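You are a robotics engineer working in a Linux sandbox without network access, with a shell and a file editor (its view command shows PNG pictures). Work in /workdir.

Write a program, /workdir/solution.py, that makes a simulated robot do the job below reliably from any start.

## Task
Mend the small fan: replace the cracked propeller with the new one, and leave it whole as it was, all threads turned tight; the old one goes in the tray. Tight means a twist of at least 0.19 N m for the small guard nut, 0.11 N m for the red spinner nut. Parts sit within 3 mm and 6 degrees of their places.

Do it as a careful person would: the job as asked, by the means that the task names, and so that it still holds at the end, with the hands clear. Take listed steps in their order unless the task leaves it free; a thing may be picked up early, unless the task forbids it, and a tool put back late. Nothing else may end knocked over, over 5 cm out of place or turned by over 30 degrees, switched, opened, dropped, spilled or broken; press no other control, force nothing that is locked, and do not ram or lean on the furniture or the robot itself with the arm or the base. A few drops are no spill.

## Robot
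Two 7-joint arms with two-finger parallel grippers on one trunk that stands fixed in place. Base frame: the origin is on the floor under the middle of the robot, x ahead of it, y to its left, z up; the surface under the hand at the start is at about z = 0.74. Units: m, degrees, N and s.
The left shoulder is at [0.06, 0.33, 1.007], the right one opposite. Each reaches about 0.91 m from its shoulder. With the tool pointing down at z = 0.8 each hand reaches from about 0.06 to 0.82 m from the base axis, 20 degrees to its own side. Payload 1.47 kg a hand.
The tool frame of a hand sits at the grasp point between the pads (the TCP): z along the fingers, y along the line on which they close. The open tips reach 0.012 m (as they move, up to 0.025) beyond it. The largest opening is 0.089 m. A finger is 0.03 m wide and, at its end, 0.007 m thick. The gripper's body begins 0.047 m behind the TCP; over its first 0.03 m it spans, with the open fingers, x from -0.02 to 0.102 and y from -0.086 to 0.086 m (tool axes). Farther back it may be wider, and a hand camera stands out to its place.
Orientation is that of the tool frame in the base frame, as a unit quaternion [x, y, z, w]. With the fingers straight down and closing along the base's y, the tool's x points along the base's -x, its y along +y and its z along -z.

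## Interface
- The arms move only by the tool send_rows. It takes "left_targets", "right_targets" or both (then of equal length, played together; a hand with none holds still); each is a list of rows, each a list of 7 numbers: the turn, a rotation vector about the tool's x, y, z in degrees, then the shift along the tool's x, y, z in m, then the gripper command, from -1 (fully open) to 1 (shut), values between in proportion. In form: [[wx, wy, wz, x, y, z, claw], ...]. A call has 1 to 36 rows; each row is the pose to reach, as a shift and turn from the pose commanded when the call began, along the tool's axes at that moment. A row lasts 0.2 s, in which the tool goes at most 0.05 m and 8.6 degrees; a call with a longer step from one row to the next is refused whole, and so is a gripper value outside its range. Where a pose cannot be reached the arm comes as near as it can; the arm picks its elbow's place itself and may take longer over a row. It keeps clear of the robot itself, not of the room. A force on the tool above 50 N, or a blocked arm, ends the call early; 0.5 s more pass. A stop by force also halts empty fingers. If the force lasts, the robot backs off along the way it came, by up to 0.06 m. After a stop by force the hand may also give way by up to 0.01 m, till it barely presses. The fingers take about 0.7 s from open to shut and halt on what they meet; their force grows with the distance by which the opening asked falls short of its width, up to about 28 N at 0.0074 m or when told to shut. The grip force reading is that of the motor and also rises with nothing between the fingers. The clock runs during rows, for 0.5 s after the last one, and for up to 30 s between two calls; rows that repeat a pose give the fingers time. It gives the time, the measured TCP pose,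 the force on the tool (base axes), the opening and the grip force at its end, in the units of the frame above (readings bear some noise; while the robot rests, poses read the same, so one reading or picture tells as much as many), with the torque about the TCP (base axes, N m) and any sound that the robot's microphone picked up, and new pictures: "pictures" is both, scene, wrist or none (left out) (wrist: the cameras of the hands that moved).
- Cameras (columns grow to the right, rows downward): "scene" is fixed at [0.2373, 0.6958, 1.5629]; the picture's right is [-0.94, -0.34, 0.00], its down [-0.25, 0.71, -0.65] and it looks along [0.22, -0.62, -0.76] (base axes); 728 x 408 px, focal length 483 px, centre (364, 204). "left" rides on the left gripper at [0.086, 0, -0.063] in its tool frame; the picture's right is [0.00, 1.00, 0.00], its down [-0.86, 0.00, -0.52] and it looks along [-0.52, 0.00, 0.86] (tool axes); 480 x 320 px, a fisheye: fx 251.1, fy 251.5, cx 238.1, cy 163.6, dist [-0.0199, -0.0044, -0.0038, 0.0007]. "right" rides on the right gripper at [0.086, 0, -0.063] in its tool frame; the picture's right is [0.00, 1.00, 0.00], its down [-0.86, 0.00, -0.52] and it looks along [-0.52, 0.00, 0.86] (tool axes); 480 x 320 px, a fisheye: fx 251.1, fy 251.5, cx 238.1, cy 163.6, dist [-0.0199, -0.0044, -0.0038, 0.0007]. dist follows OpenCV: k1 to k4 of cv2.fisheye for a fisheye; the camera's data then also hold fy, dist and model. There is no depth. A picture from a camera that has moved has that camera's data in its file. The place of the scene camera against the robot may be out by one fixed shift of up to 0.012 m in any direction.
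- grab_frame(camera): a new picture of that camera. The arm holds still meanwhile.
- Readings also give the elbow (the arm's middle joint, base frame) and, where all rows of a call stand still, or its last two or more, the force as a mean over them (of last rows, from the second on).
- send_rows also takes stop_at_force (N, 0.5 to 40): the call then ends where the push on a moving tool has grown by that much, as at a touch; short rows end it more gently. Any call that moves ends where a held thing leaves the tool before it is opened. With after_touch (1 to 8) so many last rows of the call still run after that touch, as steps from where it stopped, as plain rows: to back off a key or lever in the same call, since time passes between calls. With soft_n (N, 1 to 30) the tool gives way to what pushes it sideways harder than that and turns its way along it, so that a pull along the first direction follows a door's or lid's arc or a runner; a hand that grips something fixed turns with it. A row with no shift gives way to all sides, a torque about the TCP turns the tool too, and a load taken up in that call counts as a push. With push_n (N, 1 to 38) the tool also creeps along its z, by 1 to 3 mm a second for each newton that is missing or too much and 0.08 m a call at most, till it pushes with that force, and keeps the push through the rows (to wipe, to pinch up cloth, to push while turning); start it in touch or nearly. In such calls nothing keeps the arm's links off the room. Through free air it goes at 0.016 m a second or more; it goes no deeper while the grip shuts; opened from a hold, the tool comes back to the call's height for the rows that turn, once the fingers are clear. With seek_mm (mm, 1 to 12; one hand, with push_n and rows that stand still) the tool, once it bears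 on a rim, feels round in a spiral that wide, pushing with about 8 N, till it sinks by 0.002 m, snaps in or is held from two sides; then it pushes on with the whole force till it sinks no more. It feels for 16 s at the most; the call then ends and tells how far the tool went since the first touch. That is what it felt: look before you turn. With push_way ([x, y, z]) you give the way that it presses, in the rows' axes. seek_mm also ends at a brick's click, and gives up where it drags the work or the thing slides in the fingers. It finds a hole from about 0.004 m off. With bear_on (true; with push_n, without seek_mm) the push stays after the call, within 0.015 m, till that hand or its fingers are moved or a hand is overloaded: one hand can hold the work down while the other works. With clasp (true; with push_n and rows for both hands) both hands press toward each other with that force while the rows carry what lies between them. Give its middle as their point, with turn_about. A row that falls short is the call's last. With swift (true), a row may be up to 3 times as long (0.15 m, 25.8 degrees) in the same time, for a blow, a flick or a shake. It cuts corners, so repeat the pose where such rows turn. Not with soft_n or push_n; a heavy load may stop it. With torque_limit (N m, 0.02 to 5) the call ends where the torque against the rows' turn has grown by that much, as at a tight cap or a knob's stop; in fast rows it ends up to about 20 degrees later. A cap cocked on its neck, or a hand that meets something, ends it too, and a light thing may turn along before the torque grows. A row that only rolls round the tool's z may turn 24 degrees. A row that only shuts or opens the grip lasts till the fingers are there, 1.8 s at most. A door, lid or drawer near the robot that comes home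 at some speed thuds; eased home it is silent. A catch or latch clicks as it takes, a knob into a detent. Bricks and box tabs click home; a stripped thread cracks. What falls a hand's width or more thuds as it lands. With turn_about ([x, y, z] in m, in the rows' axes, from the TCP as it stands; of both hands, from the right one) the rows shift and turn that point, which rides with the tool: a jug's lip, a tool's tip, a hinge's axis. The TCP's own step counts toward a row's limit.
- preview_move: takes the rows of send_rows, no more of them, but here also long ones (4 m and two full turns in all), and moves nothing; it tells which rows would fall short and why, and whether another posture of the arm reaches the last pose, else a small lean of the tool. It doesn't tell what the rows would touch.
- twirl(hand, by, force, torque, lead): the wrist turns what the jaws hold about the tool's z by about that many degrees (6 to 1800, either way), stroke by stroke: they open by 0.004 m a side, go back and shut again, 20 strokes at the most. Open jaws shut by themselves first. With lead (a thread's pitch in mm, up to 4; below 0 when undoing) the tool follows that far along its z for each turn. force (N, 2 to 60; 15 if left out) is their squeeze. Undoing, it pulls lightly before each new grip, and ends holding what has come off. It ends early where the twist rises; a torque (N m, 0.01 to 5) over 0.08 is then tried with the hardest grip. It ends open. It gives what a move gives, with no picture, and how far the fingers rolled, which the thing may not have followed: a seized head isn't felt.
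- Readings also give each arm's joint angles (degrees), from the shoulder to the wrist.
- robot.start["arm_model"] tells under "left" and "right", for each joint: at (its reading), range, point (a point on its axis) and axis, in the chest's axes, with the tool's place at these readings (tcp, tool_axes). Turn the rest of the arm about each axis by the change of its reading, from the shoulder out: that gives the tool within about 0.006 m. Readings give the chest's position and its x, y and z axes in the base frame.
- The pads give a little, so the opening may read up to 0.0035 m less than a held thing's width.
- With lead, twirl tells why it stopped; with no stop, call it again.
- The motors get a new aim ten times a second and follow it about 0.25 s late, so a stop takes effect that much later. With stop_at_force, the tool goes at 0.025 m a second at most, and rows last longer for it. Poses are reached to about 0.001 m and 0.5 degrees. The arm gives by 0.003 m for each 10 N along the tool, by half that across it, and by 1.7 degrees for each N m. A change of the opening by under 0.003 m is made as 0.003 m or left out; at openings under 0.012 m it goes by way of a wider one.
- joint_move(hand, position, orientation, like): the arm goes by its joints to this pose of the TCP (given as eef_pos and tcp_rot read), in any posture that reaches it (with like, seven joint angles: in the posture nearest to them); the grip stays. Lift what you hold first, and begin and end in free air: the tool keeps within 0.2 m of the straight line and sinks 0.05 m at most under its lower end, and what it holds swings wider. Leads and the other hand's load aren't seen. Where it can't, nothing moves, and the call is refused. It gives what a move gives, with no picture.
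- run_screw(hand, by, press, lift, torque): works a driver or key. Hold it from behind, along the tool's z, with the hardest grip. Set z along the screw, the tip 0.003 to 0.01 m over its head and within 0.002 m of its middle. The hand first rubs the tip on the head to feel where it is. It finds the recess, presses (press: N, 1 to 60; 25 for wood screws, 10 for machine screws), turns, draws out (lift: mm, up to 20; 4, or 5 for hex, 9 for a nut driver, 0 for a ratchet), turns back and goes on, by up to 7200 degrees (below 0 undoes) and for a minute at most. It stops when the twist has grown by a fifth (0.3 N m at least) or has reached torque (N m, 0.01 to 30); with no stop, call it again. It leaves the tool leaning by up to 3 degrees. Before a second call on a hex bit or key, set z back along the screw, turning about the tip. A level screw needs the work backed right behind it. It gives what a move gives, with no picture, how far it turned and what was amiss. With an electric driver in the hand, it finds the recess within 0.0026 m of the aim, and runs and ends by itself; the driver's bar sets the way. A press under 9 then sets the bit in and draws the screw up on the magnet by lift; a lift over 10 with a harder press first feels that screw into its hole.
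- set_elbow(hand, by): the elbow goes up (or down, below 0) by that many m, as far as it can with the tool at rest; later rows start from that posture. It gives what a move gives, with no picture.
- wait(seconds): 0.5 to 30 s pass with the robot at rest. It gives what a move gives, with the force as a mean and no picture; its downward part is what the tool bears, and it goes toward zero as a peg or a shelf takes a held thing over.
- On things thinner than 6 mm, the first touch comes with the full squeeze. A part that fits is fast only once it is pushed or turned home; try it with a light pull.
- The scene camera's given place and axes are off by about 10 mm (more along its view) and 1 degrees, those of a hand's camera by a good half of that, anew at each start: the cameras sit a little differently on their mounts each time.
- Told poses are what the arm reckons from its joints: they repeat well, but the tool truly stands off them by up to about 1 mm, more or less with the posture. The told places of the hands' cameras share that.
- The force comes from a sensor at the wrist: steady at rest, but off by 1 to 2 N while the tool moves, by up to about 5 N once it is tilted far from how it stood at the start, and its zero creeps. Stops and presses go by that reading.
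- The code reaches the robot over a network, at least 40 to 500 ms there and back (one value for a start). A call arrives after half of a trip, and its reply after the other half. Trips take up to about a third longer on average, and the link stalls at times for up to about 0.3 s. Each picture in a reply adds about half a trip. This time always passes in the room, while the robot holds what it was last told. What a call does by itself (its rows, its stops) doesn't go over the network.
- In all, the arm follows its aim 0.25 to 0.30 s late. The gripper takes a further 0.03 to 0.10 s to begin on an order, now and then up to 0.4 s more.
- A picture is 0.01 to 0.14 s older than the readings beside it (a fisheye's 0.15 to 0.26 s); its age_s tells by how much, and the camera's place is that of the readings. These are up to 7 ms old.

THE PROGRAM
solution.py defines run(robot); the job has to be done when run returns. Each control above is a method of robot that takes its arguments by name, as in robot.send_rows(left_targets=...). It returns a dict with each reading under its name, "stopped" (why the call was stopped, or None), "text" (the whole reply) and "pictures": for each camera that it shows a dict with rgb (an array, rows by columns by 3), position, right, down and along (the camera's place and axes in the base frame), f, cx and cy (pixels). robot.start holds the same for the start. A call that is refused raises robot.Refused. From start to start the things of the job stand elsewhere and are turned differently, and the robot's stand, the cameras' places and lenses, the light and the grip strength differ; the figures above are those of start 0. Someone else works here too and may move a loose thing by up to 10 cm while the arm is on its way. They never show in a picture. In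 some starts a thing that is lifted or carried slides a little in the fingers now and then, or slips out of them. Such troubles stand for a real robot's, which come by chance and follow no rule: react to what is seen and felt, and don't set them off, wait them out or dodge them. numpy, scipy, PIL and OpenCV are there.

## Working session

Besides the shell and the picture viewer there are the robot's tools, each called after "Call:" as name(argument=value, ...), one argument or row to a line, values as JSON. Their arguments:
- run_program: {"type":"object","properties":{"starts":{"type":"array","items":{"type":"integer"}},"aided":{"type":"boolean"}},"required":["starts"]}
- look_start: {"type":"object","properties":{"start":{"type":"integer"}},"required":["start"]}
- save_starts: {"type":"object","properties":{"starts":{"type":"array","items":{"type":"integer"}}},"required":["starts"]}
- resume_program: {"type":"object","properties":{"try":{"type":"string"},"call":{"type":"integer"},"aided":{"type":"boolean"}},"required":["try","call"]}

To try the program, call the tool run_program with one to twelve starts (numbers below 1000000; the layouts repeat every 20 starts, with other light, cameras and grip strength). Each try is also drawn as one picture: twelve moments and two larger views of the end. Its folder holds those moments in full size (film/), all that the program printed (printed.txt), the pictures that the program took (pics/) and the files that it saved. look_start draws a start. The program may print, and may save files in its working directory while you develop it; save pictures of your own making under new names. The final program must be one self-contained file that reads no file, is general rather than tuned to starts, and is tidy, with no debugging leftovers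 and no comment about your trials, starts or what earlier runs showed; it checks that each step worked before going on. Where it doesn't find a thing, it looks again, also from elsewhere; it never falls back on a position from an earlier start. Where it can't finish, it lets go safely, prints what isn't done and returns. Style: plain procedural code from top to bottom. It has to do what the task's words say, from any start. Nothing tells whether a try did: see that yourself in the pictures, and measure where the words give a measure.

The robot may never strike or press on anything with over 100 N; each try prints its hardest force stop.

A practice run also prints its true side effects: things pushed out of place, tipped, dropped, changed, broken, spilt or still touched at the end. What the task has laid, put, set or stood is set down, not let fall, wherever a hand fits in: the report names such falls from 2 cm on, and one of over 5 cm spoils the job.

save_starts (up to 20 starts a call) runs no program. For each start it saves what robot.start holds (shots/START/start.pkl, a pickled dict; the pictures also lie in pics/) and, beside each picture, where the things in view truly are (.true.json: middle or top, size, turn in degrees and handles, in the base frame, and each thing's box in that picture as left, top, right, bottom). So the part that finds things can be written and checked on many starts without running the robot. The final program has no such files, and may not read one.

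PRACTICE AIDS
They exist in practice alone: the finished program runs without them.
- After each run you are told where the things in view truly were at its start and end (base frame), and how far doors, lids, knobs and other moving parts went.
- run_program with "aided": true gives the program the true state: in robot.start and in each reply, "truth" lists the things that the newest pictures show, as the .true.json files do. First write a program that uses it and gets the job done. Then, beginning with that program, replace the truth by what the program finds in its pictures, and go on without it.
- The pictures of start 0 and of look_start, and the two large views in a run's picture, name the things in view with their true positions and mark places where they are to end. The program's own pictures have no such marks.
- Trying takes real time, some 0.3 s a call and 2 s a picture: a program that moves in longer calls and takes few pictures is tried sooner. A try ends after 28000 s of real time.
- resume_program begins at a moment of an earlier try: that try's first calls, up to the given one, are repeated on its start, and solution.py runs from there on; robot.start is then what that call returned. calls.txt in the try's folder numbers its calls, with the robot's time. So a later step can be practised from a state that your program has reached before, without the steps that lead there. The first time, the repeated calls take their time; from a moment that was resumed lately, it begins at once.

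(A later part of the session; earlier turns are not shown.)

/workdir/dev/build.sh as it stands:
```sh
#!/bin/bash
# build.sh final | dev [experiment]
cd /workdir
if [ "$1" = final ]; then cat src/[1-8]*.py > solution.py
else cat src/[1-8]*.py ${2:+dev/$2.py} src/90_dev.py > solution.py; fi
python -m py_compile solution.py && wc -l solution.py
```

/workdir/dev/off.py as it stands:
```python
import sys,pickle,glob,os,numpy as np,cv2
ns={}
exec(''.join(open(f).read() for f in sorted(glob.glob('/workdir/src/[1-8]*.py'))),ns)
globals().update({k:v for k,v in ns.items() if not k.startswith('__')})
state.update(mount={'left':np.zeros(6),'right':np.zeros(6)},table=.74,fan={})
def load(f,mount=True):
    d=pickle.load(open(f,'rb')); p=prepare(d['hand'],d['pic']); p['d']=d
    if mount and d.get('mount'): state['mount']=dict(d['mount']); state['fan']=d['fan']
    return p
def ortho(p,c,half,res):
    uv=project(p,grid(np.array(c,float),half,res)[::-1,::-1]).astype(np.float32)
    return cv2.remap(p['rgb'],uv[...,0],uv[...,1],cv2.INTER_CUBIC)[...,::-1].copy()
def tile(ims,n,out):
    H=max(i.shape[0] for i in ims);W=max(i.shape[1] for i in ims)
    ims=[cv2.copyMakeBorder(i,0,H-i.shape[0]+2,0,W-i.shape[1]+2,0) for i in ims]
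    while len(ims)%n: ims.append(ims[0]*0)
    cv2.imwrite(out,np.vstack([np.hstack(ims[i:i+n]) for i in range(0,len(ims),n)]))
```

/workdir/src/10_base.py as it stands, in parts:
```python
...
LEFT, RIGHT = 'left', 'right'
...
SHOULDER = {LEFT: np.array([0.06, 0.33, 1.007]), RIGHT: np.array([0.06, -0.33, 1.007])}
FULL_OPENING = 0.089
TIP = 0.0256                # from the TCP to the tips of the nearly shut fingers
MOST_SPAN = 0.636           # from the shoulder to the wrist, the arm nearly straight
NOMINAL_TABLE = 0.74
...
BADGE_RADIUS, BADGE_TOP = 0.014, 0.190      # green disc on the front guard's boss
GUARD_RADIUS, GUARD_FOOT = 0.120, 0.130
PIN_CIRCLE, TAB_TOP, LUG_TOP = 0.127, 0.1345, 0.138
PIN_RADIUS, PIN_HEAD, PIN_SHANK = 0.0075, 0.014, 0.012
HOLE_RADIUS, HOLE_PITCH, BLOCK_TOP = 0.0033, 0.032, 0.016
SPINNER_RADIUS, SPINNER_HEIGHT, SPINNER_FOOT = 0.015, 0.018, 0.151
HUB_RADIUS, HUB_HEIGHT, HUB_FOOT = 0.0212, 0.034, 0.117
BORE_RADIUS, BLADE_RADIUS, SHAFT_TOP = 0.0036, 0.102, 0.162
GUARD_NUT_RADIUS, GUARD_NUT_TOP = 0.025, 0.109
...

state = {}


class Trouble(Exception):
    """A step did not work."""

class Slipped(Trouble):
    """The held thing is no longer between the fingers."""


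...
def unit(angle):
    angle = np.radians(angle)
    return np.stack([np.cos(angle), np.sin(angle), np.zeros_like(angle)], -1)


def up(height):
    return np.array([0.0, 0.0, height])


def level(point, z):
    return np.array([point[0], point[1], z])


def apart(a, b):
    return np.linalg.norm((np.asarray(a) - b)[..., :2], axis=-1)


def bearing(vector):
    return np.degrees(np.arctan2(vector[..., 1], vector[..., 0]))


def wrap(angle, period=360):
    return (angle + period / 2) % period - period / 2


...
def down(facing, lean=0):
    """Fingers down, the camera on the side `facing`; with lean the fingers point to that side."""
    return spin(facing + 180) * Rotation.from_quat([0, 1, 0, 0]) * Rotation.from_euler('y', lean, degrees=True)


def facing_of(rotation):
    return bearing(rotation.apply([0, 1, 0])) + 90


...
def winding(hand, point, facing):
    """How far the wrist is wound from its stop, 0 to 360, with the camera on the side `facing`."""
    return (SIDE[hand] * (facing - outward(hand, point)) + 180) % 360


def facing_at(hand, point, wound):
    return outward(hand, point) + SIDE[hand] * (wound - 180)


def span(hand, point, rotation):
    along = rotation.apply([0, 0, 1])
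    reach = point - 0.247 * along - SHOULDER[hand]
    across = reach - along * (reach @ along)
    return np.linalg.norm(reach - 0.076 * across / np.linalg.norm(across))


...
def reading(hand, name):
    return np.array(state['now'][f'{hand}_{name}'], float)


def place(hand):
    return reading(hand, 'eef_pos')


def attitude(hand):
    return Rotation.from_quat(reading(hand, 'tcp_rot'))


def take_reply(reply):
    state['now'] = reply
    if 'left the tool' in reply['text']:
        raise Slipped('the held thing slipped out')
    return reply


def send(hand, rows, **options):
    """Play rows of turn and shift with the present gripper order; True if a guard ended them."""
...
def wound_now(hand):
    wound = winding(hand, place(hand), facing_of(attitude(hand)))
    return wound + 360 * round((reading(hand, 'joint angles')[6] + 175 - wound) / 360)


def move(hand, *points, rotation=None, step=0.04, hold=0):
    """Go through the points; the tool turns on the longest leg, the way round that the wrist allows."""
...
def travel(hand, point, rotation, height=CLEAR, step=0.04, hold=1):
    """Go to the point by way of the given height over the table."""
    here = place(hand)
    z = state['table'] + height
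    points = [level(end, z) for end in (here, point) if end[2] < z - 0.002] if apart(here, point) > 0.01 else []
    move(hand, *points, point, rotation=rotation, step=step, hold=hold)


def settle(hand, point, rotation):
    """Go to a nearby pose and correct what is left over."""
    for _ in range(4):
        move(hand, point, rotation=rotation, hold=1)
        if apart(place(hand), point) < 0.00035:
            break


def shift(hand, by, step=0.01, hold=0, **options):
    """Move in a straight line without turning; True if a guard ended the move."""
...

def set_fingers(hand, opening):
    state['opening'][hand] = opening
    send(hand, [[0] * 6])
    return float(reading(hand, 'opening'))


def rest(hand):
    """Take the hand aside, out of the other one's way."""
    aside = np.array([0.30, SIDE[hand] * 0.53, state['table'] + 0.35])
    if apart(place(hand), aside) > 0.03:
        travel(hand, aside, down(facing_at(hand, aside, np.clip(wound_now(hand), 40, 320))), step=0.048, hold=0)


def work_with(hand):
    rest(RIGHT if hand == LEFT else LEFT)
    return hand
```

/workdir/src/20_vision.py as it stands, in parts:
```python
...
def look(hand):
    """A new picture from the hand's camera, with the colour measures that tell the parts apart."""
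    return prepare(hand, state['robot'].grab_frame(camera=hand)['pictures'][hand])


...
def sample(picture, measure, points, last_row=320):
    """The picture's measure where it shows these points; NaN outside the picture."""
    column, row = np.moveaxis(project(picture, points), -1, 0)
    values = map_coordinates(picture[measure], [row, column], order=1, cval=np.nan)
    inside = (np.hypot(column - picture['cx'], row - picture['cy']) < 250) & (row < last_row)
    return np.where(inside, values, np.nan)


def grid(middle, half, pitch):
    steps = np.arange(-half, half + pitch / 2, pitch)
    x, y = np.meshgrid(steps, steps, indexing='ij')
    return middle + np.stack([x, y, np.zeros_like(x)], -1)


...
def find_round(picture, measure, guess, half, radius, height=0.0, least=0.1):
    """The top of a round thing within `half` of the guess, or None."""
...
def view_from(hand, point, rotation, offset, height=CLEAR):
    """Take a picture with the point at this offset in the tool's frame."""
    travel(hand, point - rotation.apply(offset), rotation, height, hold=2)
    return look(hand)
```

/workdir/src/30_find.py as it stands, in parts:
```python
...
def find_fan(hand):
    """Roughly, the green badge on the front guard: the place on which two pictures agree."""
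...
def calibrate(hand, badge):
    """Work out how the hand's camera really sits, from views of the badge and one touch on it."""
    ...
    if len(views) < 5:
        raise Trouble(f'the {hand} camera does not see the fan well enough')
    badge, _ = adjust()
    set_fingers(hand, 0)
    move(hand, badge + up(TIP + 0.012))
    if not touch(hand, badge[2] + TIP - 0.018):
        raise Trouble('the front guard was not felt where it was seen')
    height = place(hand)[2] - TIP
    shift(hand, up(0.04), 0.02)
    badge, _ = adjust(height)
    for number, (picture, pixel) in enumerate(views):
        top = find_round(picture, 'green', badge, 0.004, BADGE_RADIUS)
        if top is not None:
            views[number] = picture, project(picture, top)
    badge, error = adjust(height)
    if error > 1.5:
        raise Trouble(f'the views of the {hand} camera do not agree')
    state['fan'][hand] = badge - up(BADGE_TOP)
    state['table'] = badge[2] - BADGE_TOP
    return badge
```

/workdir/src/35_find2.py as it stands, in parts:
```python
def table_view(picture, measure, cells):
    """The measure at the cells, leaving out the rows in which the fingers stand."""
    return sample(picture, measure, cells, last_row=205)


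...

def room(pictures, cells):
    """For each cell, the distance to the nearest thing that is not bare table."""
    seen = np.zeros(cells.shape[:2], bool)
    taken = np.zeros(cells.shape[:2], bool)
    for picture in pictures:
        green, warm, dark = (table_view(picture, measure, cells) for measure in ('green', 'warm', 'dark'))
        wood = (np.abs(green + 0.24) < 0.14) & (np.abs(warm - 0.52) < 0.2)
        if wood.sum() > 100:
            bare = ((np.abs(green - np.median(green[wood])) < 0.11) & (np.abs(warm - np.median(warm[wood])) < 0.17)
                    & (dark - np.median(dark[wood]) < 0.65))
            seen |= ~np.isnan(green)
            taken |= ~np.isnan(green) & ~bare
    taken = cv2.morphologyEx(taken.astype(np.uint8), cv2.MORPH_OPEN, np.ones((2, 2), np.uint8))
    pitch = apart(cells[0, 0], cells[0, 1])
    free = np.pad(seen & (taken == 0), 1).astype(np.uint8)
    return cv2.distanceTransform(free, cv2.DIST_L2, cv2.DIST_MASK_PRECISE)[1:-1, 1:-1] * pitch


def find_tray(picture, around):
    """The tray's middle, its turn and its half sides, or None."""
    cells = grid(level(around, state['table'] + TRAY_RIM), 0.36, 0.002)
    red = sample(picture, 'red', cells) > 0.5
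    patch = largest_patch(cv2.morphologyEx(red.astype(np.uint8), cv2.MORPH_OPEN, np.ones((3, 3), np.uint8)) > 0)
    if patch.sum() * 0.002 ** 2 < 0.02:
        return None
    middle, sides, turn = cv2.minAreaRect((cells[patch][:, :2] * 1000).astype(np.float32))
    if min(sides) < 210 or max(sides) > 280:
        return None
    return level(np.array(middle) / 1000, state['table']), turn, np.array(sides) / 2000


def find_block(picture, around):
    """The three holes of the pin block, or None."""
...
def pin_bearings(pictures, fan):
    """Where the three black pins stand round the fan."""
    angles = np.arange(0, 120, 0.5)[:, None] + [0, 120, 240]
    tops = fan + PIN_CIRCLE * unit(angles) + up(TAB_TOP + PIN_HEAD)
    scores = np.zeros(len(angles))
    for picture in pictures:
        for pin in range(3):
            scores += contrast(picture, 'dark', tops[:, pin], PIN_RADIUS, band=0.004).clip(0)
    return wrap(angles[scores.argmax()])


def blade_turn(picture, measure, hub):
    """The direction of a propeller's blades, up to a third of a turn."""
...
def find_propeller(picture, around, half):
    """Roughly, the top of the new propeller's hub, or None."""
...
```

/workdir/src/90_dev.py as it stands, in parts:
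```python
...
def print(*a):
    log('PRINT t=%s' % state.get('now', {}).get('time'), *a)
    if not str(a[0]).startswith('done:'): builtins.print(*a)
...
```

View /workdir/v/a.png

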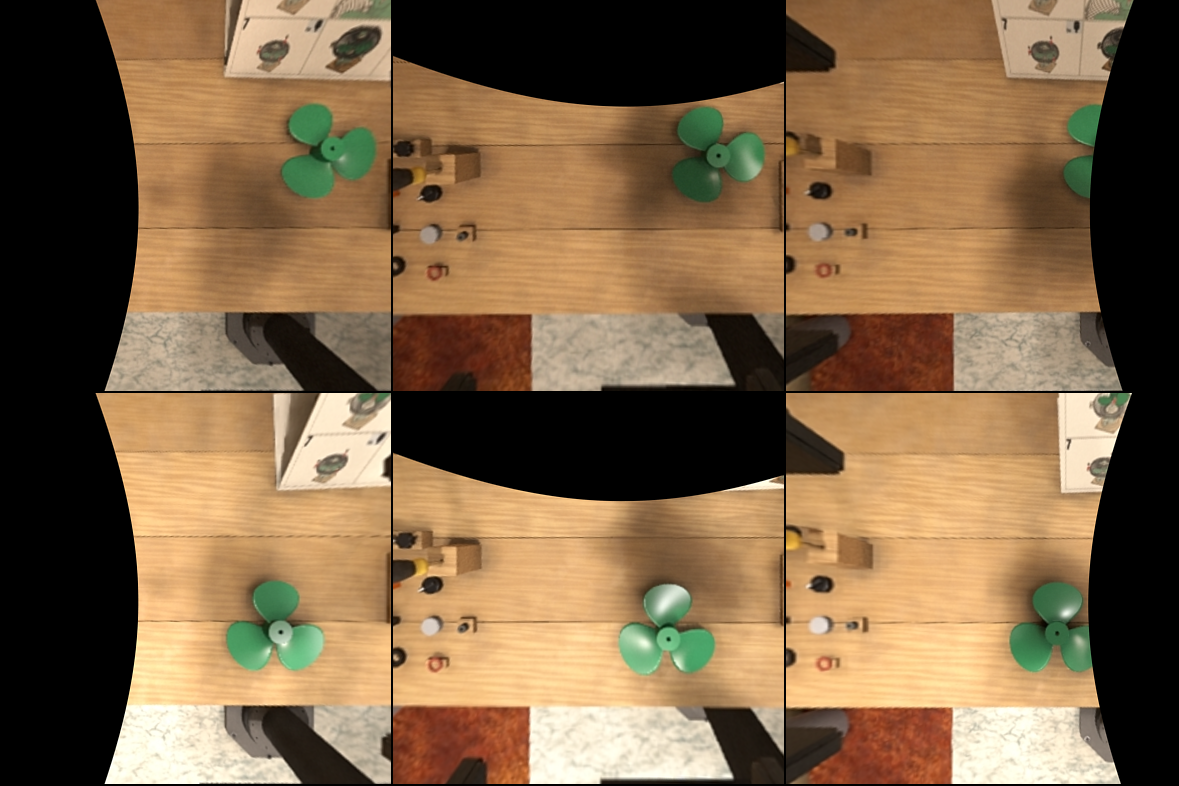

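```bash
cd /workdir; python - <<'E'
s=open('src/35_find2.py').read()
a=s.index('def room('); b=s.index('def find_tray')
s=s[:a]+'''def room(pictures, cells):
    """For each cell, the distance to the nearest thing on the table, or to a little beyond its near edge."""
    seen = np.zeros(cells.shape[:2], bool)
    taken = np.zeros(cells.shape[:2], bool)
    for picture in pictures:
        green, warm, dark = (table_view(picture, measure, cells) for measure in ('green', 'warm', 'dark'))
        wood = (green < -0.1) & (green > -0.5) & (warm > 0.3)
        if wood.sum() > 100:
            shade = np.nan_to_num(dark - np.median(dark[wood])).astype(np.float32)
            sharp = shade - cv2.morphologyEx(shade, cv2.MORPH_OPEN, np.ones((17, 17), np.uint8)) > 0.3
            sharp &= cv2.morphologyEx(cv2.medianBlur(shade, 3), cv2.MORPH_GRADIENT, np.ones((3, 3), np.uint8)) > 0.25
            other = (warm < np.median(warm[wood]) - 0.22) | (green < np.median(green[wood]) - 0.22)
            seen |= ~np.isnan(green)
            taken |= ~np.isnan(green) & (sharp | other)
    free = seen & (cv2.morphologyEx(taken.astype(np.uint8), cv2.MORPH_OPEN, np.ones((2, 2), np.uint8)) == 0)
    pitch = apart(cells[0, 0], cells[0, 1])
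    edge = np.argmax(free.sum(1) > 0.7 * seen.sum(1) + 10)
    free[max(0, edge - round(0.016 / pitch)):edge + 2] = free[edge + 2]
    return cv2.distanceTransform(np.pad(free, 1).astype(np.uint8), cv2.DIST_L2, cv2.DIST_MASK_PRECISE)[1:-1, 1:-1] * pitch


'''+s[b:]
open('src/35_find2.py','w').write(s)
E
python - <<'E'
import sys; sys.path.insert(0,'dev')
from off import *
ims=[]
for d in sorted(glob.glob('runs/014_*'))+['runs/012_start27']:
    S=[load(f) for f in sorted(glob.glob(f'{d}/p0*.pkl'))[-3:]]
    C=state['fan']['right']; state['table']=C[2]
    cells=grid(C+[0,.38,0.008],.39,.004); r=room([S[0],S[2]],cells)
    r=np.minimum(r,apart(cells,C)-.123); i=np.unravel_index(r.argmax(),r.shape); print('   room',r.max().round(3),(cells[i]-C).round(2))
    im=cv2.applyColorMap((np.clip(r/.16,0,1)*255).astype(np.uint8),cv2.COLORMAP_JET); im[r<=0]=0; im[r>.13]=255
    ims.append(cv2.resize(im[::-1,::-1],None,fx=1.5,fy=1.5))
tile(ims,4,'v/a.png')
E
```

```text
   room 0.152 [0.24 0.53 0.01]
   room 0.131 [0.04 0.54 0.01]
   room 0.123 [-0.12  0.54  0.01]
   room 0.142 [0.19 0.53 0.01]
   room 0.167 [0.12 0.5  0.01]
   room 0.195 [-0.05  0.47  0.01]
   room 0.19 [0.15 0.48 0.01]
```

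View /workdir/v/a.png

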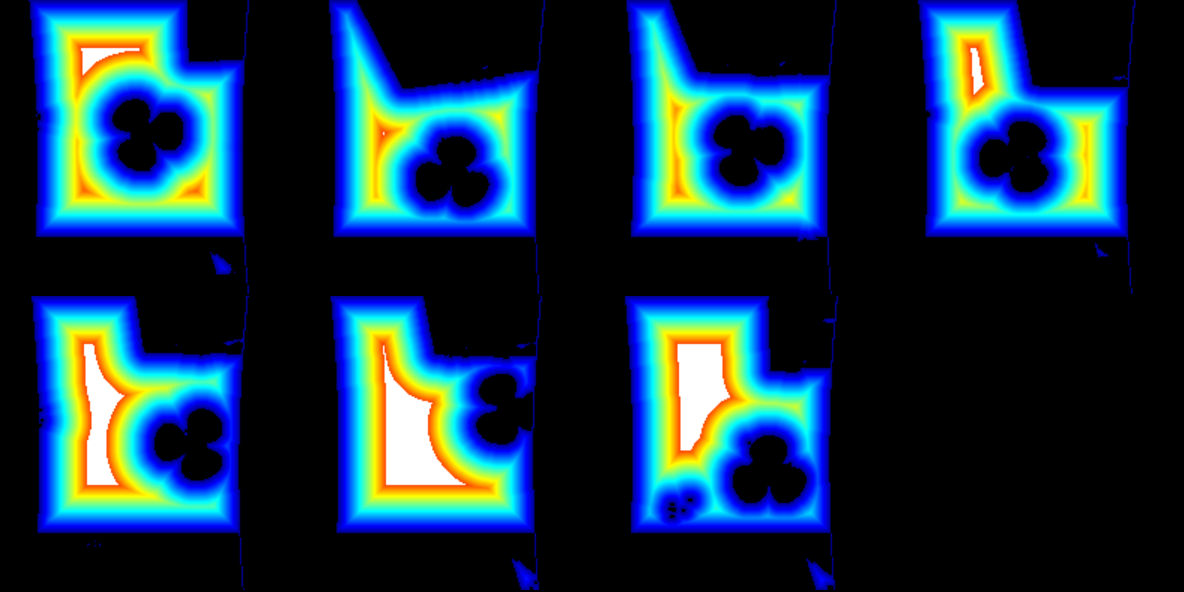

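```bash
cd /workdir; python - <<'E'
s=open('src/10_base.py').read()
a=s.index('def settle('); b=s.index('def set_fingers')
s=s[:a]+'''def shift(hand, *legs, step=0.01, **options):
    """Move along straight legs without turning; True if a guard ended the move."""
    steps = []
    for leg in legs:
        count = int(np.ceil(np.linalg.norm(leg) / step)) or 1
        steps += [attitude(hand).inv().apply(leg) / count] * count
    return any(send(hand, [[0, 0, 0, *to] for to in np.cumsum(steps[first:first + 36], 0)], **options)
               for first in range(0, len(steps), 36))


def touch(hand, lowest, force=3.0, step=0.002):
    """Lower the TCP to `lowest` at most; True if it met something on the way."""
    return shift(hand, up(lowest - place(hand)[2]), step=step, stop_at_force=force)


def lower(hand, goal, beyond=0.0, force=3.0, step=0.002):
    """Feel down to the goal, and `beyond` it, correcting sideways on the way; True if it met something."""
    if place(hand)[2] > goal[2] + 0.008:
        way = goal + up(0.005) - place(hand)
        if shift(hand, level(way, -0.002), up(way[2] + 0.002), step=0.003, stop_at_force=force):
            return True
    way = goal - place(hand)
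    return shift(hand, level(way, way[2] / 2), up(way[2] / 2 - beyond), step=step, stop_at_force=force)


'''+s[b:]
s=s.replace('''state = {}
''','''# Round things that are gripped from above: how they look and how the fingers take them.
GUARD = dict(name='front guard', height=0.060, above=0.0115, opening=0.050, width=0.040,
             mark=('green', BADGE_RADIUS, 0.0))
SPINNER = dict(name='spinner nut', height=SPINNER_HEIGHT, above=0.0085, opening=0.042, width=0.029,
               mark=('red', SPINNER_RADIUS, SPINNER_HEIGHT))
PROPELLER = dict(name='propeller', height=HUB_HEIGHT, above=0.0135, opening=0.056, width=0.0424,
                 mark=('dark', BORE_RADIUS, 0.0))
GUARD_NUT = dict(name='guard nut', above=0.012, opening=0.062, width=0.049)

SPINNER_TWIST, GUARD_NUT_TWIST = 0.11, 0.19     # N m, the least that counts as tight

state = {}
''')
s=s.replace('''class Slipped(Trouble):''','''class Missed(Trouble):
    """The fingers did not get the thing."""


class Slipped(Trouble):''')
open('src/10_base.py','w').write(s)
s=open('src/30_find.py').read()
s=s.replace("    shift(hand, up(0.04), 0.02)\n","    shift(hand, up(0.04), step=0.02)\n")
s=s.replace('''    state['table'] = badge[2] - BADGE_TOP
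    return badge
''','''    state['table'] = badge[2] - BADGE_TOP
    return [picture for picture, _ in views]
''')
open('src/30_find.py','w').write(s)
s=open('src/35_find2.py').read()
s=s.replace("    return wrap(angles[scores.argmax()])","    return wrap(angles[scores.argmax(), 0], 120) + np.array([0, 120, 240])")
s+='''def tab_turn(picture, badge):
    """The direction of the front guard's tabs, up to a third of a turn, when it lies on the table."""
    angles = np.arange(0, 360, 0.25)
    rings = badge + np.array([0.1315, 0.133, 0.1345])[:, None, None] * unit(angles) - up(BADGE_TOP - TAB_TOP)
    white = -sample(picture, 'warm', rings).mean(0)
    white = np.nan_to_num(white - np.nanmedian(white)).reshape(3, -1).sum(0)
    wide = sum(np.roll(white, by) for by in range(-18, 19))
    near = wide.argmax() + np.arange(-32, 33)
    weights = np.clip(white.take(near, mode='wrap') / (wide.max() / 37) - 0.3, 0, 0.4)
    return weights @ near / weights.sum() * 0.25


'''
open('src/35_find2.py','w').write(s)
E
cat > src/40_handle.py <<'E'
# ---------------------------------------------------------------- handling

def hand_outline(point, facing):
    """Points round the gripper and its camera, seen from above."""
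    corners = np.array([[0.12, 0.025], [0.12, -0.025], [0.03, 0.08], [0.03, -0.08], [-0.03, 0.08], [-0.03, -0.08],
                        [-0.045, 0]])
    return point + corners[:, :1] * unit(facing) + corners[:, 1:] * unit(facing + 90)


def gap_to_fan(points):
    """How far the points stay from the fan's rim and lugs, seen from above."""
    fan = state['fan'][RIGHT]
    lugs = [apart(points, fan + PIN_CIRCLE * unit(angle)) - 0.017 for angle in state['lugs']]
    return np.min([apart(points, fan) - GUARD_RADIUS, *lugs], 0)


def best_facing(hand, point, choices):
    """Of these facings the one that keeps the wrist off its stops and the hand off the fan, with least turning."""
    def cost(facing):
        wound = winding(hand, point, facing)
        beside = point[2] < state['table'] + LUG_TOP - 0.02 and apart(point, state['fan'][hand]) > 0.1
        crowding = max(0, 0.03 - gap_to_fan(hand_outline(point, facing)).min()) if beside else 0
        return 100 * max(0, abs(wound - 180) - 155) + 20000 * crowding + abs(wound - wound_now(hand))
    return min(choices, key=cost)


def grip(hand, thing, top):
    """From just above, take a round thing by its upper end and note where that sits in the tool's frame."""
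    if lower(hand, top + up(thing['above']), step=0.003) and place(hand)[2] > top[2] + thing['above'] + 0.004:
        shift(hand, up(0.02))
        raise Missed(f"the fingers came down on the {thing['name']}")
    if abs(set_fingers(hand, 0) - thing['width']) > 0.003:
        let_go(hand, thing)
        raise Missed(f"the fingers did not close on the {thing['name']}")
    state['held'] = attitude(hand).inv().apply(top - place(hand))


def let_go(hand, thing, rise=0.035):
    set_fingers(hand, thing['opening'])
    shift(hand, up(0.012), up(rise - 0.012), step=0.012)


def held_top(hand):
    return place(hand) + attitude(hand).apply(state['held'])


def find_mark(picture, thing, guess, half):
    measure, radius, height = thing['mark']
    return find_round(picture, measure, guess, half, radius, height)


def pick(hand, thing, top, facing):
    """Look closely at a thing that should be at `top`, grip it, and see how it sits in the fingers."""
    rotation = down(facing)
    set_fingers(hand, thing['opening'])
    top = find_mark(view_from(hand, top, rotation, [0.01, 0, 0.06]), thing, top, 0.015)
    if top is None:
        raise Missed(f"the {thing['name']} is not where it was seen")
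    move(hand, top + up(0.04), rotation=rotation)
    grip(hand, thing, top)
    seen = find_mark(look(hand), thing, top, 0.008)
    if seen is not None:
        state['held'] = attitude(hand).inv().apply(seen - place(hand))


def has_slid(hand, thing):
    """Whether the held thing has moved in the fingers since it was picked."""
    seen = find_mark(look(hand), thing, held_top(hand), 0.012)
    return seen is None or apart(seen, held_top(hand)) > 0.0012


def check_held(hand, thing):
    if reading(hand, 'opening') < thing['width'] - 0.006:
        raise Slipped(f"the {thing['name']} slipped out")


def carry(hand, thing, top, rotation, height):
    """Take the held thing, by way of the TCP height given, to where its top is at `top`."""
    travel(hand, top - rotation.apply(state['held']), rotation, height, step=0.03, hold=2)
    check_held(hand, thing)


def set_down(hand, thing, foot, rotation, height):
    """Stand the held thing on the spot and return where its top is."""
    top = foot + up(thing['height'])
    carry(hand, thing, top + up(0.022), rotation, height)
    if not touch(hand, place(hand)[2] - 0.032, step=0.0025):
        raise Trouble(f"nothing was felt under the {thing['name']}")
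    top = level(held_top(hand), top[2])
    let_go(hand, thing)
    return top


def feel_into(hand, aim, sink):
    """Find a hole by touch. With the TCP at `aim` the held thing should just meet the hole's mouth.

    The highest touch marks the rim, so a thing that has slid down in the fingers is allowed for.
    """
    facing = facing_of(attitude(hand))
    offsets = [(0, 0), (1.2, 0), (-1.2, 0), (2.4, 0), (-2.4, 0), (0.6, 1), (0.6, -1), (-0.6, 1), (-0.6, -1),
               (3.6, 0), (-3.6, 0), (1.8, 1), (1.8, -1), (-1.8, 1), (-1.8, -1), (4.8, 0), (-4.8, 0),
               (0, 2), (0, -2), (3, 1), (3, -1), (-3, 1), (-3, -1)]
    spots = [aim + (x * unit(facing) + y * unit(facing + 90)) / 1000 for x, y in offsets]
    rim, number = aim[2], 0
    lower(hand, aim, sink, step=0.001)
    for _ in range(len(spots) + 6):
        z = place(hand)[2]
        if z < rim - 0.0022:
            return
        if z > rim + 0.0018:
            rim, number = z, 0 if number else 1
        else:
            number += 1
        if number == len(spots):
            break
        lift = rim + 0.0025 - z
        shift(hand, up(lift), level(spots[number] - place(hand), 0), up(-0.0025 - sink), step=0.0012, stop_at_force=3)
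    shift(hand, up(0.02))
    raise Trouble('the hole was not felt')


def feel_height(hand, top):
    """The height of a flat top, by a light touch with the shut fingers."""
    set_fingers(hand, 0)
    move(hand, top + up(TIP + 0.014))
    lower(hand, top + up(TIP), 0.006)
    height = place(hand)[2] - TIP
    shift(hand, up(0.03), step=0.015)
    return height


# ---------------------------------------------------------------- pins

PIN = dict(name='pin', opening=0.021, width=2 * PIN_RADIUS, mark=('dark', PIN_RADIUS, PIN_HEAD))
PIN_INSET = 0.004           # a pin is held this far off the pads' middle, to keep them clear of the guard's wires


def plan_pin(angle, hole):
    """Which hand takes the pin at this lug, and how it leans to reach it."""
    for lean in range(0, 32, 2):
        for hand in (RIGHT, LEFT):
            over = state['fan'][hand] + (PIN_CIRCLE + PIN_INSET) * unit(angle) + up(0.195)
            if (span(hand, over, down(angle, lean)) <= MOST_SPAN and abs(winding(hand, over, angle) - 180) < 166
                    and span(hand, hole + up(0.06), down(0)) <= MOST_SPAN):
                return dict(hand=hand, angle=angle, lean=lean, hole=hole)
    raise Trouble('a pin is out of reach')


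def grip_pin(hand, top, rotation, depth, beyond):
    """Look closely at a pin that should stand at `top` and grip its head, `depth` deep or as deep as it goes."""
    set_fingers(hand, PIN['opening'])
    top = find_mark(view_from(hand, top, rotation, [0.035, 0, 0.08]), PIN, top, 0.008)
    if top is None:
        raise Missed('a pin is not where it should be')
    goal = top - up(depth) + PIN_INSET * unit(facing_of(rotation)) - rotation.apply([0, 0, TIP])
    move(hand, level(goal, place(hand)[2] - 0.02), goal + up(0.02), rotation=rotation, step=0.03)
    lower(hand, goal, beyond)
    if place(hand)[2] > goal[2] + depth - 0.005 or abs(set_fingers(hand, 0) - PIN['width']) > 0.002:
        let_go(hand, PIN)
        raise Missed('the fingers did not get a pin')
    state['held'] = attitude(hand).inv().apply(top - place(hand))
    return top


def insert_pin(hand, mouth, rotation):
    """Take the held pin to a hole and feel its shank into it."""
    seen = find_round(view_from(hand, mouth, rotation, [0.03, 0, 0.085]), 'dark', mouth, 0.006, HOLE_RADIUS)
    check_held(hand, PIN)
    if seen is None:
        raise Trouble('the hole for a pin is not to be seen')
    aim = seen + up(PIN_HEAD + PIN_SHANK) - rotation.apply(state['held'])
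    move(hand, level(aim, place(hand)[2] - 0.01), aim + up(0.014), rotation=rotation, step=0.02)
    check_held(hand, PIN)
    feel_into(hand, aim, 0.006)
    return seen


def at_block(pin):
    row = bearing(state['holes'][2] - state['holes'][0])
    return down(best_facing(pin['hand'], pin['hole'], (row, row + 180)), pin['lean'])


def park_pin(pin):
    hand = work_with(pin['hand'])
    top = state['fan'][hand] + PIN_CIRCLE * unit(pin['angle']) + up(TAB_TOP + PIN_HEAD)
    pin['home'] = grip_pin(hand, top, down(pin['angle'], pin['lean']), TAB_TOP + PIN_HEAD - LUG_TOP, 0.003)
    shift(hand, up(0.024), step=0.003)
    if reading(hand, 'opening') < 0.01:
        raise Missed('a pin did not come out')
    rotation = at_block(pin)
    hole = insert_pin(hand, pin['hole'], rotation)
    touch(hand, place(hand)[2] - 0.012, force=5)
    let_go(hand, dict(PIN, opening=0.03), 0.05)
    if find_mark(look(hand), PIN, hole + up(PIN_HEAD), 0.004) is None:
        raise Trouble('a pin does not stand in the block')


def fit_pin(pin):
    hand = work_with(pin['hand'])
    depth = PIN_HEAD - 0.0012 - 0.019 * np.sin(np.radians(pin['lean']))
    grip_pin(hand, pin['hole'] + up(PIN_HEAD), at_block(pin), depth, 0)
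    shift(hand, up(0.02), step=0.005)
    insert_pin(hand, pin['home'] - up(PIN_HEAD), down(pin['angle'], pin['lean']))
    touch(hand, place(hand)[2] - 0.022, force=25, step=0.001)
    let_go(hand, PIN, 0.026)
    press_pin(pin)


def press_pin(pin):
    """Press the pin's head with the shut fingers until it is as low as it was at first."""
    hand, rotation = pin['hand'], down(pin['angle'], pin['lean'])
    set_fingers(hand, 0)
    goal = pin['home'] + PIN_INSET * unit(pin['angle']) - rotation.apply([0, 0, TIP])
    goal += up(0.006 * np.tan(np.radians(pin['lean'])))
    move(hand, goal + up(0.014), rotation=rotation)
    for force in (20, 30, 38, 40):
        touch(hand, goal[2] - 0.016, force, step=0.001)
        shift(hand, up(0.006), step=0.003)
        touch(hand, goal[2] - 0.004, step=0.001)
        if place(hand)[2] < goal[2] + 0.0015:
            break
    proud = place(hand)[2] - goal[2]
    shift(hand, up(0.025), step=0.0125)
    if abs(proud) > 0.002:
        raise Trouble('a pin did not go home')


# ---------------------------------------------------------------- threads

def twirl(hand, thing, **options):
    text = take_reply(state['robot'].twirl(hand=hand, **options))['text']
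    state['opening'][hand] = 0 if 'still held' in text else thing['opening']
    return text


def unscrew(hand):
    for _ in range(3):
        if 'still held' in twirl(hand, SPINNER, by=-1500, force=28, lead=-1):
            return
    raise Trouble('the spinner nut did not come off')


def tighten(hand, thing, twist):
    for _ in range(3):
        if 'rose to the torque' in twirl(hand, thing, by=1500, force=20, lead=1, torque=twist):
            return
    raise Trouble(f"the {thing['name']} did not get tight")


E
cat > src/80_run.py <<'E'
# ---------------------------------------------------------------- the job

def begin(robot):
    state.clear()
    state.update(robot=robot, now=robot.start, table=NOMINAL_TABLE, fan={},
                 opening={LEFT: FULL_OPENING, RIGHT: FULL_OPENING}, mount={LEFT: np.zeros(6), RIGHT: np.zeros(6)})


def survey(hand, stations):
    """Pictures of the table from high up; a station is an offset from the fan and a facing."""
    set_fingers(hand, FULL_OPENING)
    for offset, facing in stations:
        travel(hand, state['fan'][hand] + offset, down(facing), step=0.048, hold=2)
        yield look(hand)


RIGHT_STATIONS = (([-0.10, -0.30, 0.34], 170), ([0.05, -0.30, 0.36], 0), ([0.0, -0.15, 0.36], 90))
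LEFT_STATIONS = (([-0.03, 0.42, 0.38], 90), ([0.03, 0.38, 0.40], 0), ([-0.03, 0.38, 0.38], -90))


def locate_tray(hand):
    for picture in survey(hand, RIGHT_STATIONS[1:] + RIGHT_STATIONS[:1]):
        tray = find_tray(picture, state['fan'][hand] + [0, -0.28, 0])
        if tray is not None:
            return tray
    raise Trouble('the tray was not found')


def spot_in_tray(hand, tray):
    """Where the hub goes and which way the camera and a blade face, with most room for blades and hand."""
    middle, turn, half = tray
    hubs = grid(middle, 0.024, 0.004).reshape(-1, 1, 3)
    best = -1, None, None
    for facing in np.arange(0, 360, 5.0):
        if abs(winding(hand, middle, facing) - 180) > 155:
            continue
        lobes = hubs + 0.043 * unit(facing + np.array([0, 120, 240]))
        walls = np.minimum(half[0] - np.abs((lobes - middle) @ unit(turn)),
                           half[1] - np.abs((lobes - middle) @ unit(turn + 90))) - 0.004
        gaps = np.minimum(np.minimum(walls, gap_to_fan(lobes)).min(1) - 0.055,
                          gap_to_fan(hubs + hand_outline(np.zeros(3), facing)).min(1))
        if gaps.max() > best[0]:
            best = gaps.max(), hubs[gaps.argmax(), 0], facing
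    return best[1:]


def locate_propeller(hand):
    """The new propeller's hub and the direction of its blades."""
    fan = state['fan'][hand]
    for picture in survey(hand, LEFT_STATIONS[1:] + LEFT_STATIONS[:1]):
        hub = find_propeller(picture, fan + [0, 0.3, 0], 0.36)
        if hub is not None:
            facing = best_facing(hand, hub + up(0.2), bearing(hub - fan) + np.array([-40, 0, 40]))
            picture = view_from(hand, hub, down(facing), [-0.02, 0, 0.21])
            hub = find_propeller(picture, hub, 0.16)
            hub = None if hub is None else find_mark(picture, PROPELLER, hub, 0.025)
            if hub is not None:
                return hub, blade_turn(picture, 'green', hub)
    raise Trouble('the new propeller was not found')


def run(robot):
    begin(robot)
    hand = work_with(RIGHT)
    badge = find_fan(hand)
    views = calibrate(hand, badge)
    fan = state['fan'][hand]
    state['lugs'] = pin_bearings(views, fan)
    pictures = list(survey(hand, RIGHT_STATIONS[:2]))
    state['holes'] = sorted(find_block(pictures[0], fan + [-0.12, -0.2, 0]), key=lambda hole: -hole[1])
    cells = grid(fan + [0, -0.25, 0.008], 0.3, 0.004)
    space = np.minimum(room(pictures, cells), apart(cells, state['holes'][1]) - 0.05)
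    score = np.minimum(space, 0.06) + np.minimum(gap_to_fan(cells), 0.1) - 0.1 * apart(cells, fan + [-0.15, 0, 0])
    nut_spot = level(cells[np.unravel_index(score.argmax(), score.shape)], fan[2])
    hand = work_with(LEFT)
    calibrate(hand, fan + up(BADGE_TOP))

    pins = [plan_pin(angle, hole) for angle, hole in zip(state['lugs'], state['holes'])]
    for pin in pins:
        park_pin(pin)
    print('done: pins out')

    hand = work_with(LEFT)
    fan = state['fan'][hand]
    cells = grid(fan + [0, 0.38, 0.008], 0.39, 0.004)
    space = np.minimum(room(list(survey(hand, LEFT_STATIONS)), cells), gap_to_fan(cells))
    reachable = apart(cells, SHOULDER[hand]) < 0.64
    score = np.where(reachable, np.minimum(space, 0.16) - 0.03 * apart(cells, fan), -1)
    best = np.unravel_index(score.argmax(), score.shape)
    print('done: room', space[best])
    facing = state['lugs'][0] + 300
    pick(hand, GUARD, fan + up(BADGE_TOP), facing)
    shift(hand, up(0.015), step=0.004)
    guard = set_down(hand, GUARD, level(cells[best], fan[2]), down(facing), 0.268)
    print('done: guard off')

    hand = work_with(RIGHT)
    fan = state['fan'][hand]
    pick(hand, SPINNER, fan + up(SPINNER_FOOT + SPINNER_HEIGHT), facing_at(hand, fan, 180))
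    unscrew(hand)
    shift(hand, up(0.015), step=0.005)
    facing = best_facing(hand, nut_spot, np.arange(0, 360, 15))
    spinner = set_down(hand, SPINNER, nut_spot, down(facing), 0.215)
    print('done: spinner off')

    foot, facing = spot_in_tray(hand, locate_tray(hand))
    hub = fan + up(HUB_FOOT + HUB_HEIGHT)
    blades = blade_turn(view_from(hand, hub, down(facing_at(hand, fan, 100)), [0, 0, 0.14]), 'red', hub)
    set_fingers(hand, PROPELLER['opening'])
    travel(hand, hub + up(0.05), down(best_facing(hand, hub, blades + np.array([0, 120, 240]))))
    grip(hand, PROPELLER, hub)
    shift(hand, up(0.05), step=0.006)
    set_down(hand, PROPELLER, foot + up(0.004), down(facing), 0.235)
    print('done: old propeller in tray', blades)

    top = fan + up(GUARD_NUT_TOP)
    set_fingers(hand, GUARD_NUT['opening'])
    travel(hand, top + up(0.04), down(facing_at(hand, fan, 150)), 0.215)
    grip(hand, GUARD_NUT, top)
    tighten(hand, GUARD_NUT, 0.25)
    probe(hand, GUARD_NUT, 0.5)
    let_go(hand, GUARD_NUT, 0.09)
    print('done: guard nut')

    hand = work_with(LEFT)
    fan = state['fan'][hand]
    hub, turn = locate_propeller(hand)
    facing = best_facing(hand, hub, turn + np.arange(0, 360, 60))
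    pick(hand, PROPELLER, hub, facing)
    away = unit(bearing(hub - fan)) * max(0, 0.25 - apart(hub, fan))
    shift(hand, up(0.04), away, step=0.015)
    seat = fan + up(HUB_FOOT + HUB_HEIGHT)
    rotation = down(best_facing(hand, seat, facing + blades - turn + np.array([0, 120, 240])))
    mouth = fan + up(SHAFT_TOP + HUB_HEIGHT)
    carry(hand, PROPELLER, mouth + up(0.02), rotation, 0.235)
    print('done: slid', has_slid(hand, PROPELLER))
    feel_into(hand, mouth - rotation.apply(state['held']), 0.008)
    touch(hand, place(hand)[2] - 0.046, force=6, step=0.0025)
    print('done: hub short by', held_top(hand)[2] - seat[2])
    let_go(hand, PROPELLER, 0.05)

    hand = work_with(RIGHT)
    fan = state['fan'][hand]
    pick(hand, SPINNER, spinner, best_facing(hand, spinner, np.arange(0, 360, 15)))
    rotation = down(facing_at(hand, fan, 150))
    mouth = fan + up(SHAFT_TOP + SPINNER_HEIGHT)
    carry(hand, SPINNER, mouth + up(0.018), rotation, 0.215)
    print('done: slid', has_slid(hand, SPINNER))
    feel_into(hand, mouth - rotation.apply(state['held']), 0.007)
    tighten(hand, SPINNER, 0.15)
    probe(hand, SPINNER, 0.3)
    let_go(hand, SPINNER)
    top = fan + up(SPINNER_FOOT + SPINNER_HEIGHT)
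    print('done: spinner proud by', feel_height(hand, top) - top[2])

    hand = work_with(LEFT)
    fan = state['fan'][hand]
    set_fingers(hand, FULL_OPENING)
    picture = view_from(hand, guard, down(state['lugs'][0] + 300), [-0.01, 0, 0.14])
    guard = find_mark(picture, GUARD, guard, 0.12)
    turn = wrap(tab_turn(picture, guard) - state['lugs'][0], 120)
    print('done: guard turn', turn)
    pick(hand, GUARD, guard, state['lugs'][0] + turn + 300)
    rotation = down(np.mean([wrap(bearing(pin['home'] - state['fan'][pin['hand']]), 120) for pin in pins]) + 300)
    seat = fan + up(BADGE_TOP)
    carry(hand, GUARD, seat + up(0.02), rotation, 0.268)
    print('done: slid', has_slid(hand, GUARD))
    lower(hand, seat - rotation.apply(state['held']), 0.005, force=4)
    print('done: guard short by', held_top(hand)[2] - seat[2])
    let_go(hand, GUARD)
    print('done: guard proud by', feel_height(hand, seat) - seat[2])

    for pin in pins[::-1]:
        fit_pin(pin)
    rest(RIGHT)
    rest(LEFT)
    print('done: all')


def probe(hand, thing, most):
    """dev: torque curve"""
    set_fingers(hand, 0)
    for k in range(30):
        send(hand, [[0, 0, 1.5, 0, 0, 0]] * 3)
        if abs(reading(hand, 'torque')[2]) > most or 'crack' in state['now']['text']:
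            break
    send(hand, [[0] * 6] * 3)
    send(hand, [[0, 0, -0.5, 0, 0, 0]] * 3)
E
dev/build.sh dev
```

```text
1015 solution.py
```

Call:
run_program(
  starts=[21,47],
  aided=true,
)

```text
start 21: the program ran to its end; ended at 509 s after 191 calls; force stops 0; side effects: none; picture: runs/015_start21/film.png
truly, at the start (base frame, m): new propeller middle [0.54, 0.278, 0.757], turned -117.0 degrees; small front guard middle [0.515, 0.03, 0.9], turned -90.0 degrees; small rear guard middle [0.515, 0.03, 0.855], turned -90.0 degrees; small guard nut middle [0.505, 0.03, 0.842], turned -90.0 degrees; red spinner nut middle [0.505, 0.03, 0.9], turned -90.0 degrees; black guard pin middle [0.632, 0.03, 0.876], turned -90.0 degrees; black guard pin middle [0.441, 0.14, 0.876], turned -90.0 degrees; black guard pin middle [0.441, -0.08, 0.876], turned -90.0 degrees; cracked propeller middle [0.505, 0.02, 0.874], turned -90.0 degrees; guard scrap top [0.673, -0.242, 0.744], turned -95.0 degrees
truly, at the end (base frame, m): new propeller middle [0.54, 0.278, 0.757], turned -117.0 degrees; small front guard middle [0.436, 0.519, 0.77], turned -93.0 degrees; small rear guard middle [0.515, 0.03, 0.855], turned -90.0 degrees; small guard nut middle [0.505, 0.03, 0.842], turned -90.0 degrees; red spinner nut middle [0.318, -0.083, 0.749], turned -111.0 degrees; black guard pin middle [0.345, -0.153, 0.757], turned -180.0 degrees; black guard pin middle [0.345, -0.186, 0.757], turned -123.0 degrees; black guard pin middle [0.346, -0.217, 0.757], turned -60.0 degrees; cracked propeller middle [0.653, -0.248, 0.761], turned -126.0 degrees; guard scrap top [0.673, -0.242, 0.744], turned -95.0 degrees; leaflet middle [0.816, 0.281, 0.873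], turned -81.0 degrees; yellow cross screwdriver middle [0.569, 0.725, 0.848], turned 83.0 degrees
CRASH Trouble('the new propeller was not found')

start 47: the program ran to its end; ended at 260 s after 139 calls; force stops 0; side effects: none; picture: runs/015_start47/film.png
truly, at the start (base frame, m): new propeller middle [0.532, 0.327, 0.757], turned -2.0 degrees; small front guard middle [0.615, 0.03, 0.9], turned -90.0 degrees; small rear guard middle [0.615, 0.03, 0.855], turned -90.0 degrees; small guard nut middle [0.605, 0.03, 0.842], turned -90.0 degrees; red spinner nut middle [0.605, 0.03, 0.9], turned -90.0 degrees; black guard pin middle [0.732, 0.03, 0.876], turned -90.0 degrees; black guard pin middle [0.541, 0.14, 0.876], turned -90.0 degrees; black guard pin middle [0.542, -0.08, 0.876], turned -90.0 degrees; cracked propeller middle [0.605, 0.02, 0.874], turned -90.0 degrees; guard scrap top [0.666, -0.316, 0.744], turned -116.0 degrees
truly, at the end (base frame, m): new propeller middle [0.532, 0.327, 0.757], turned -2.0 degrees; small front guard middle [0.662, 0.54, 0.77], turned -90.0 degrees; small rear guard middle [0.615, 0.03, 0.855], turned -90.0 degrees; small guard nut middle [0.605, 0.03, 0.842], turned -90.0 degrees; red spinner nut middle [0.605, 0.03, 0.9], turned -90.0 degrees; black guard pin middle [0.445, -0.153, 0.757], turned -180.0 degrees; black guard pin middle [0.445, -0.185, 0.757], turned -121.0 degrees; black guard pin middle [0.445, -0.217, 0.757], turned -60.0 degrees; cracked propeller middle [0.605, 0.02, 0.874], turned -90.0 degrees; guard scrap top [0.666, -0.316, 0.744], turned -116.0 degrees; leaflet middle [0.902, 0.113, 0.873], turned -88.0 degrees; tray middle [0.666, -0.316, 0.755], turned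 -116.0 degrees; rubber cord bush middle [0.535, 0.72, 0.755], turned -90.0 degrees
CRASH Missed('the fingers did not close on the spinner nut')
```

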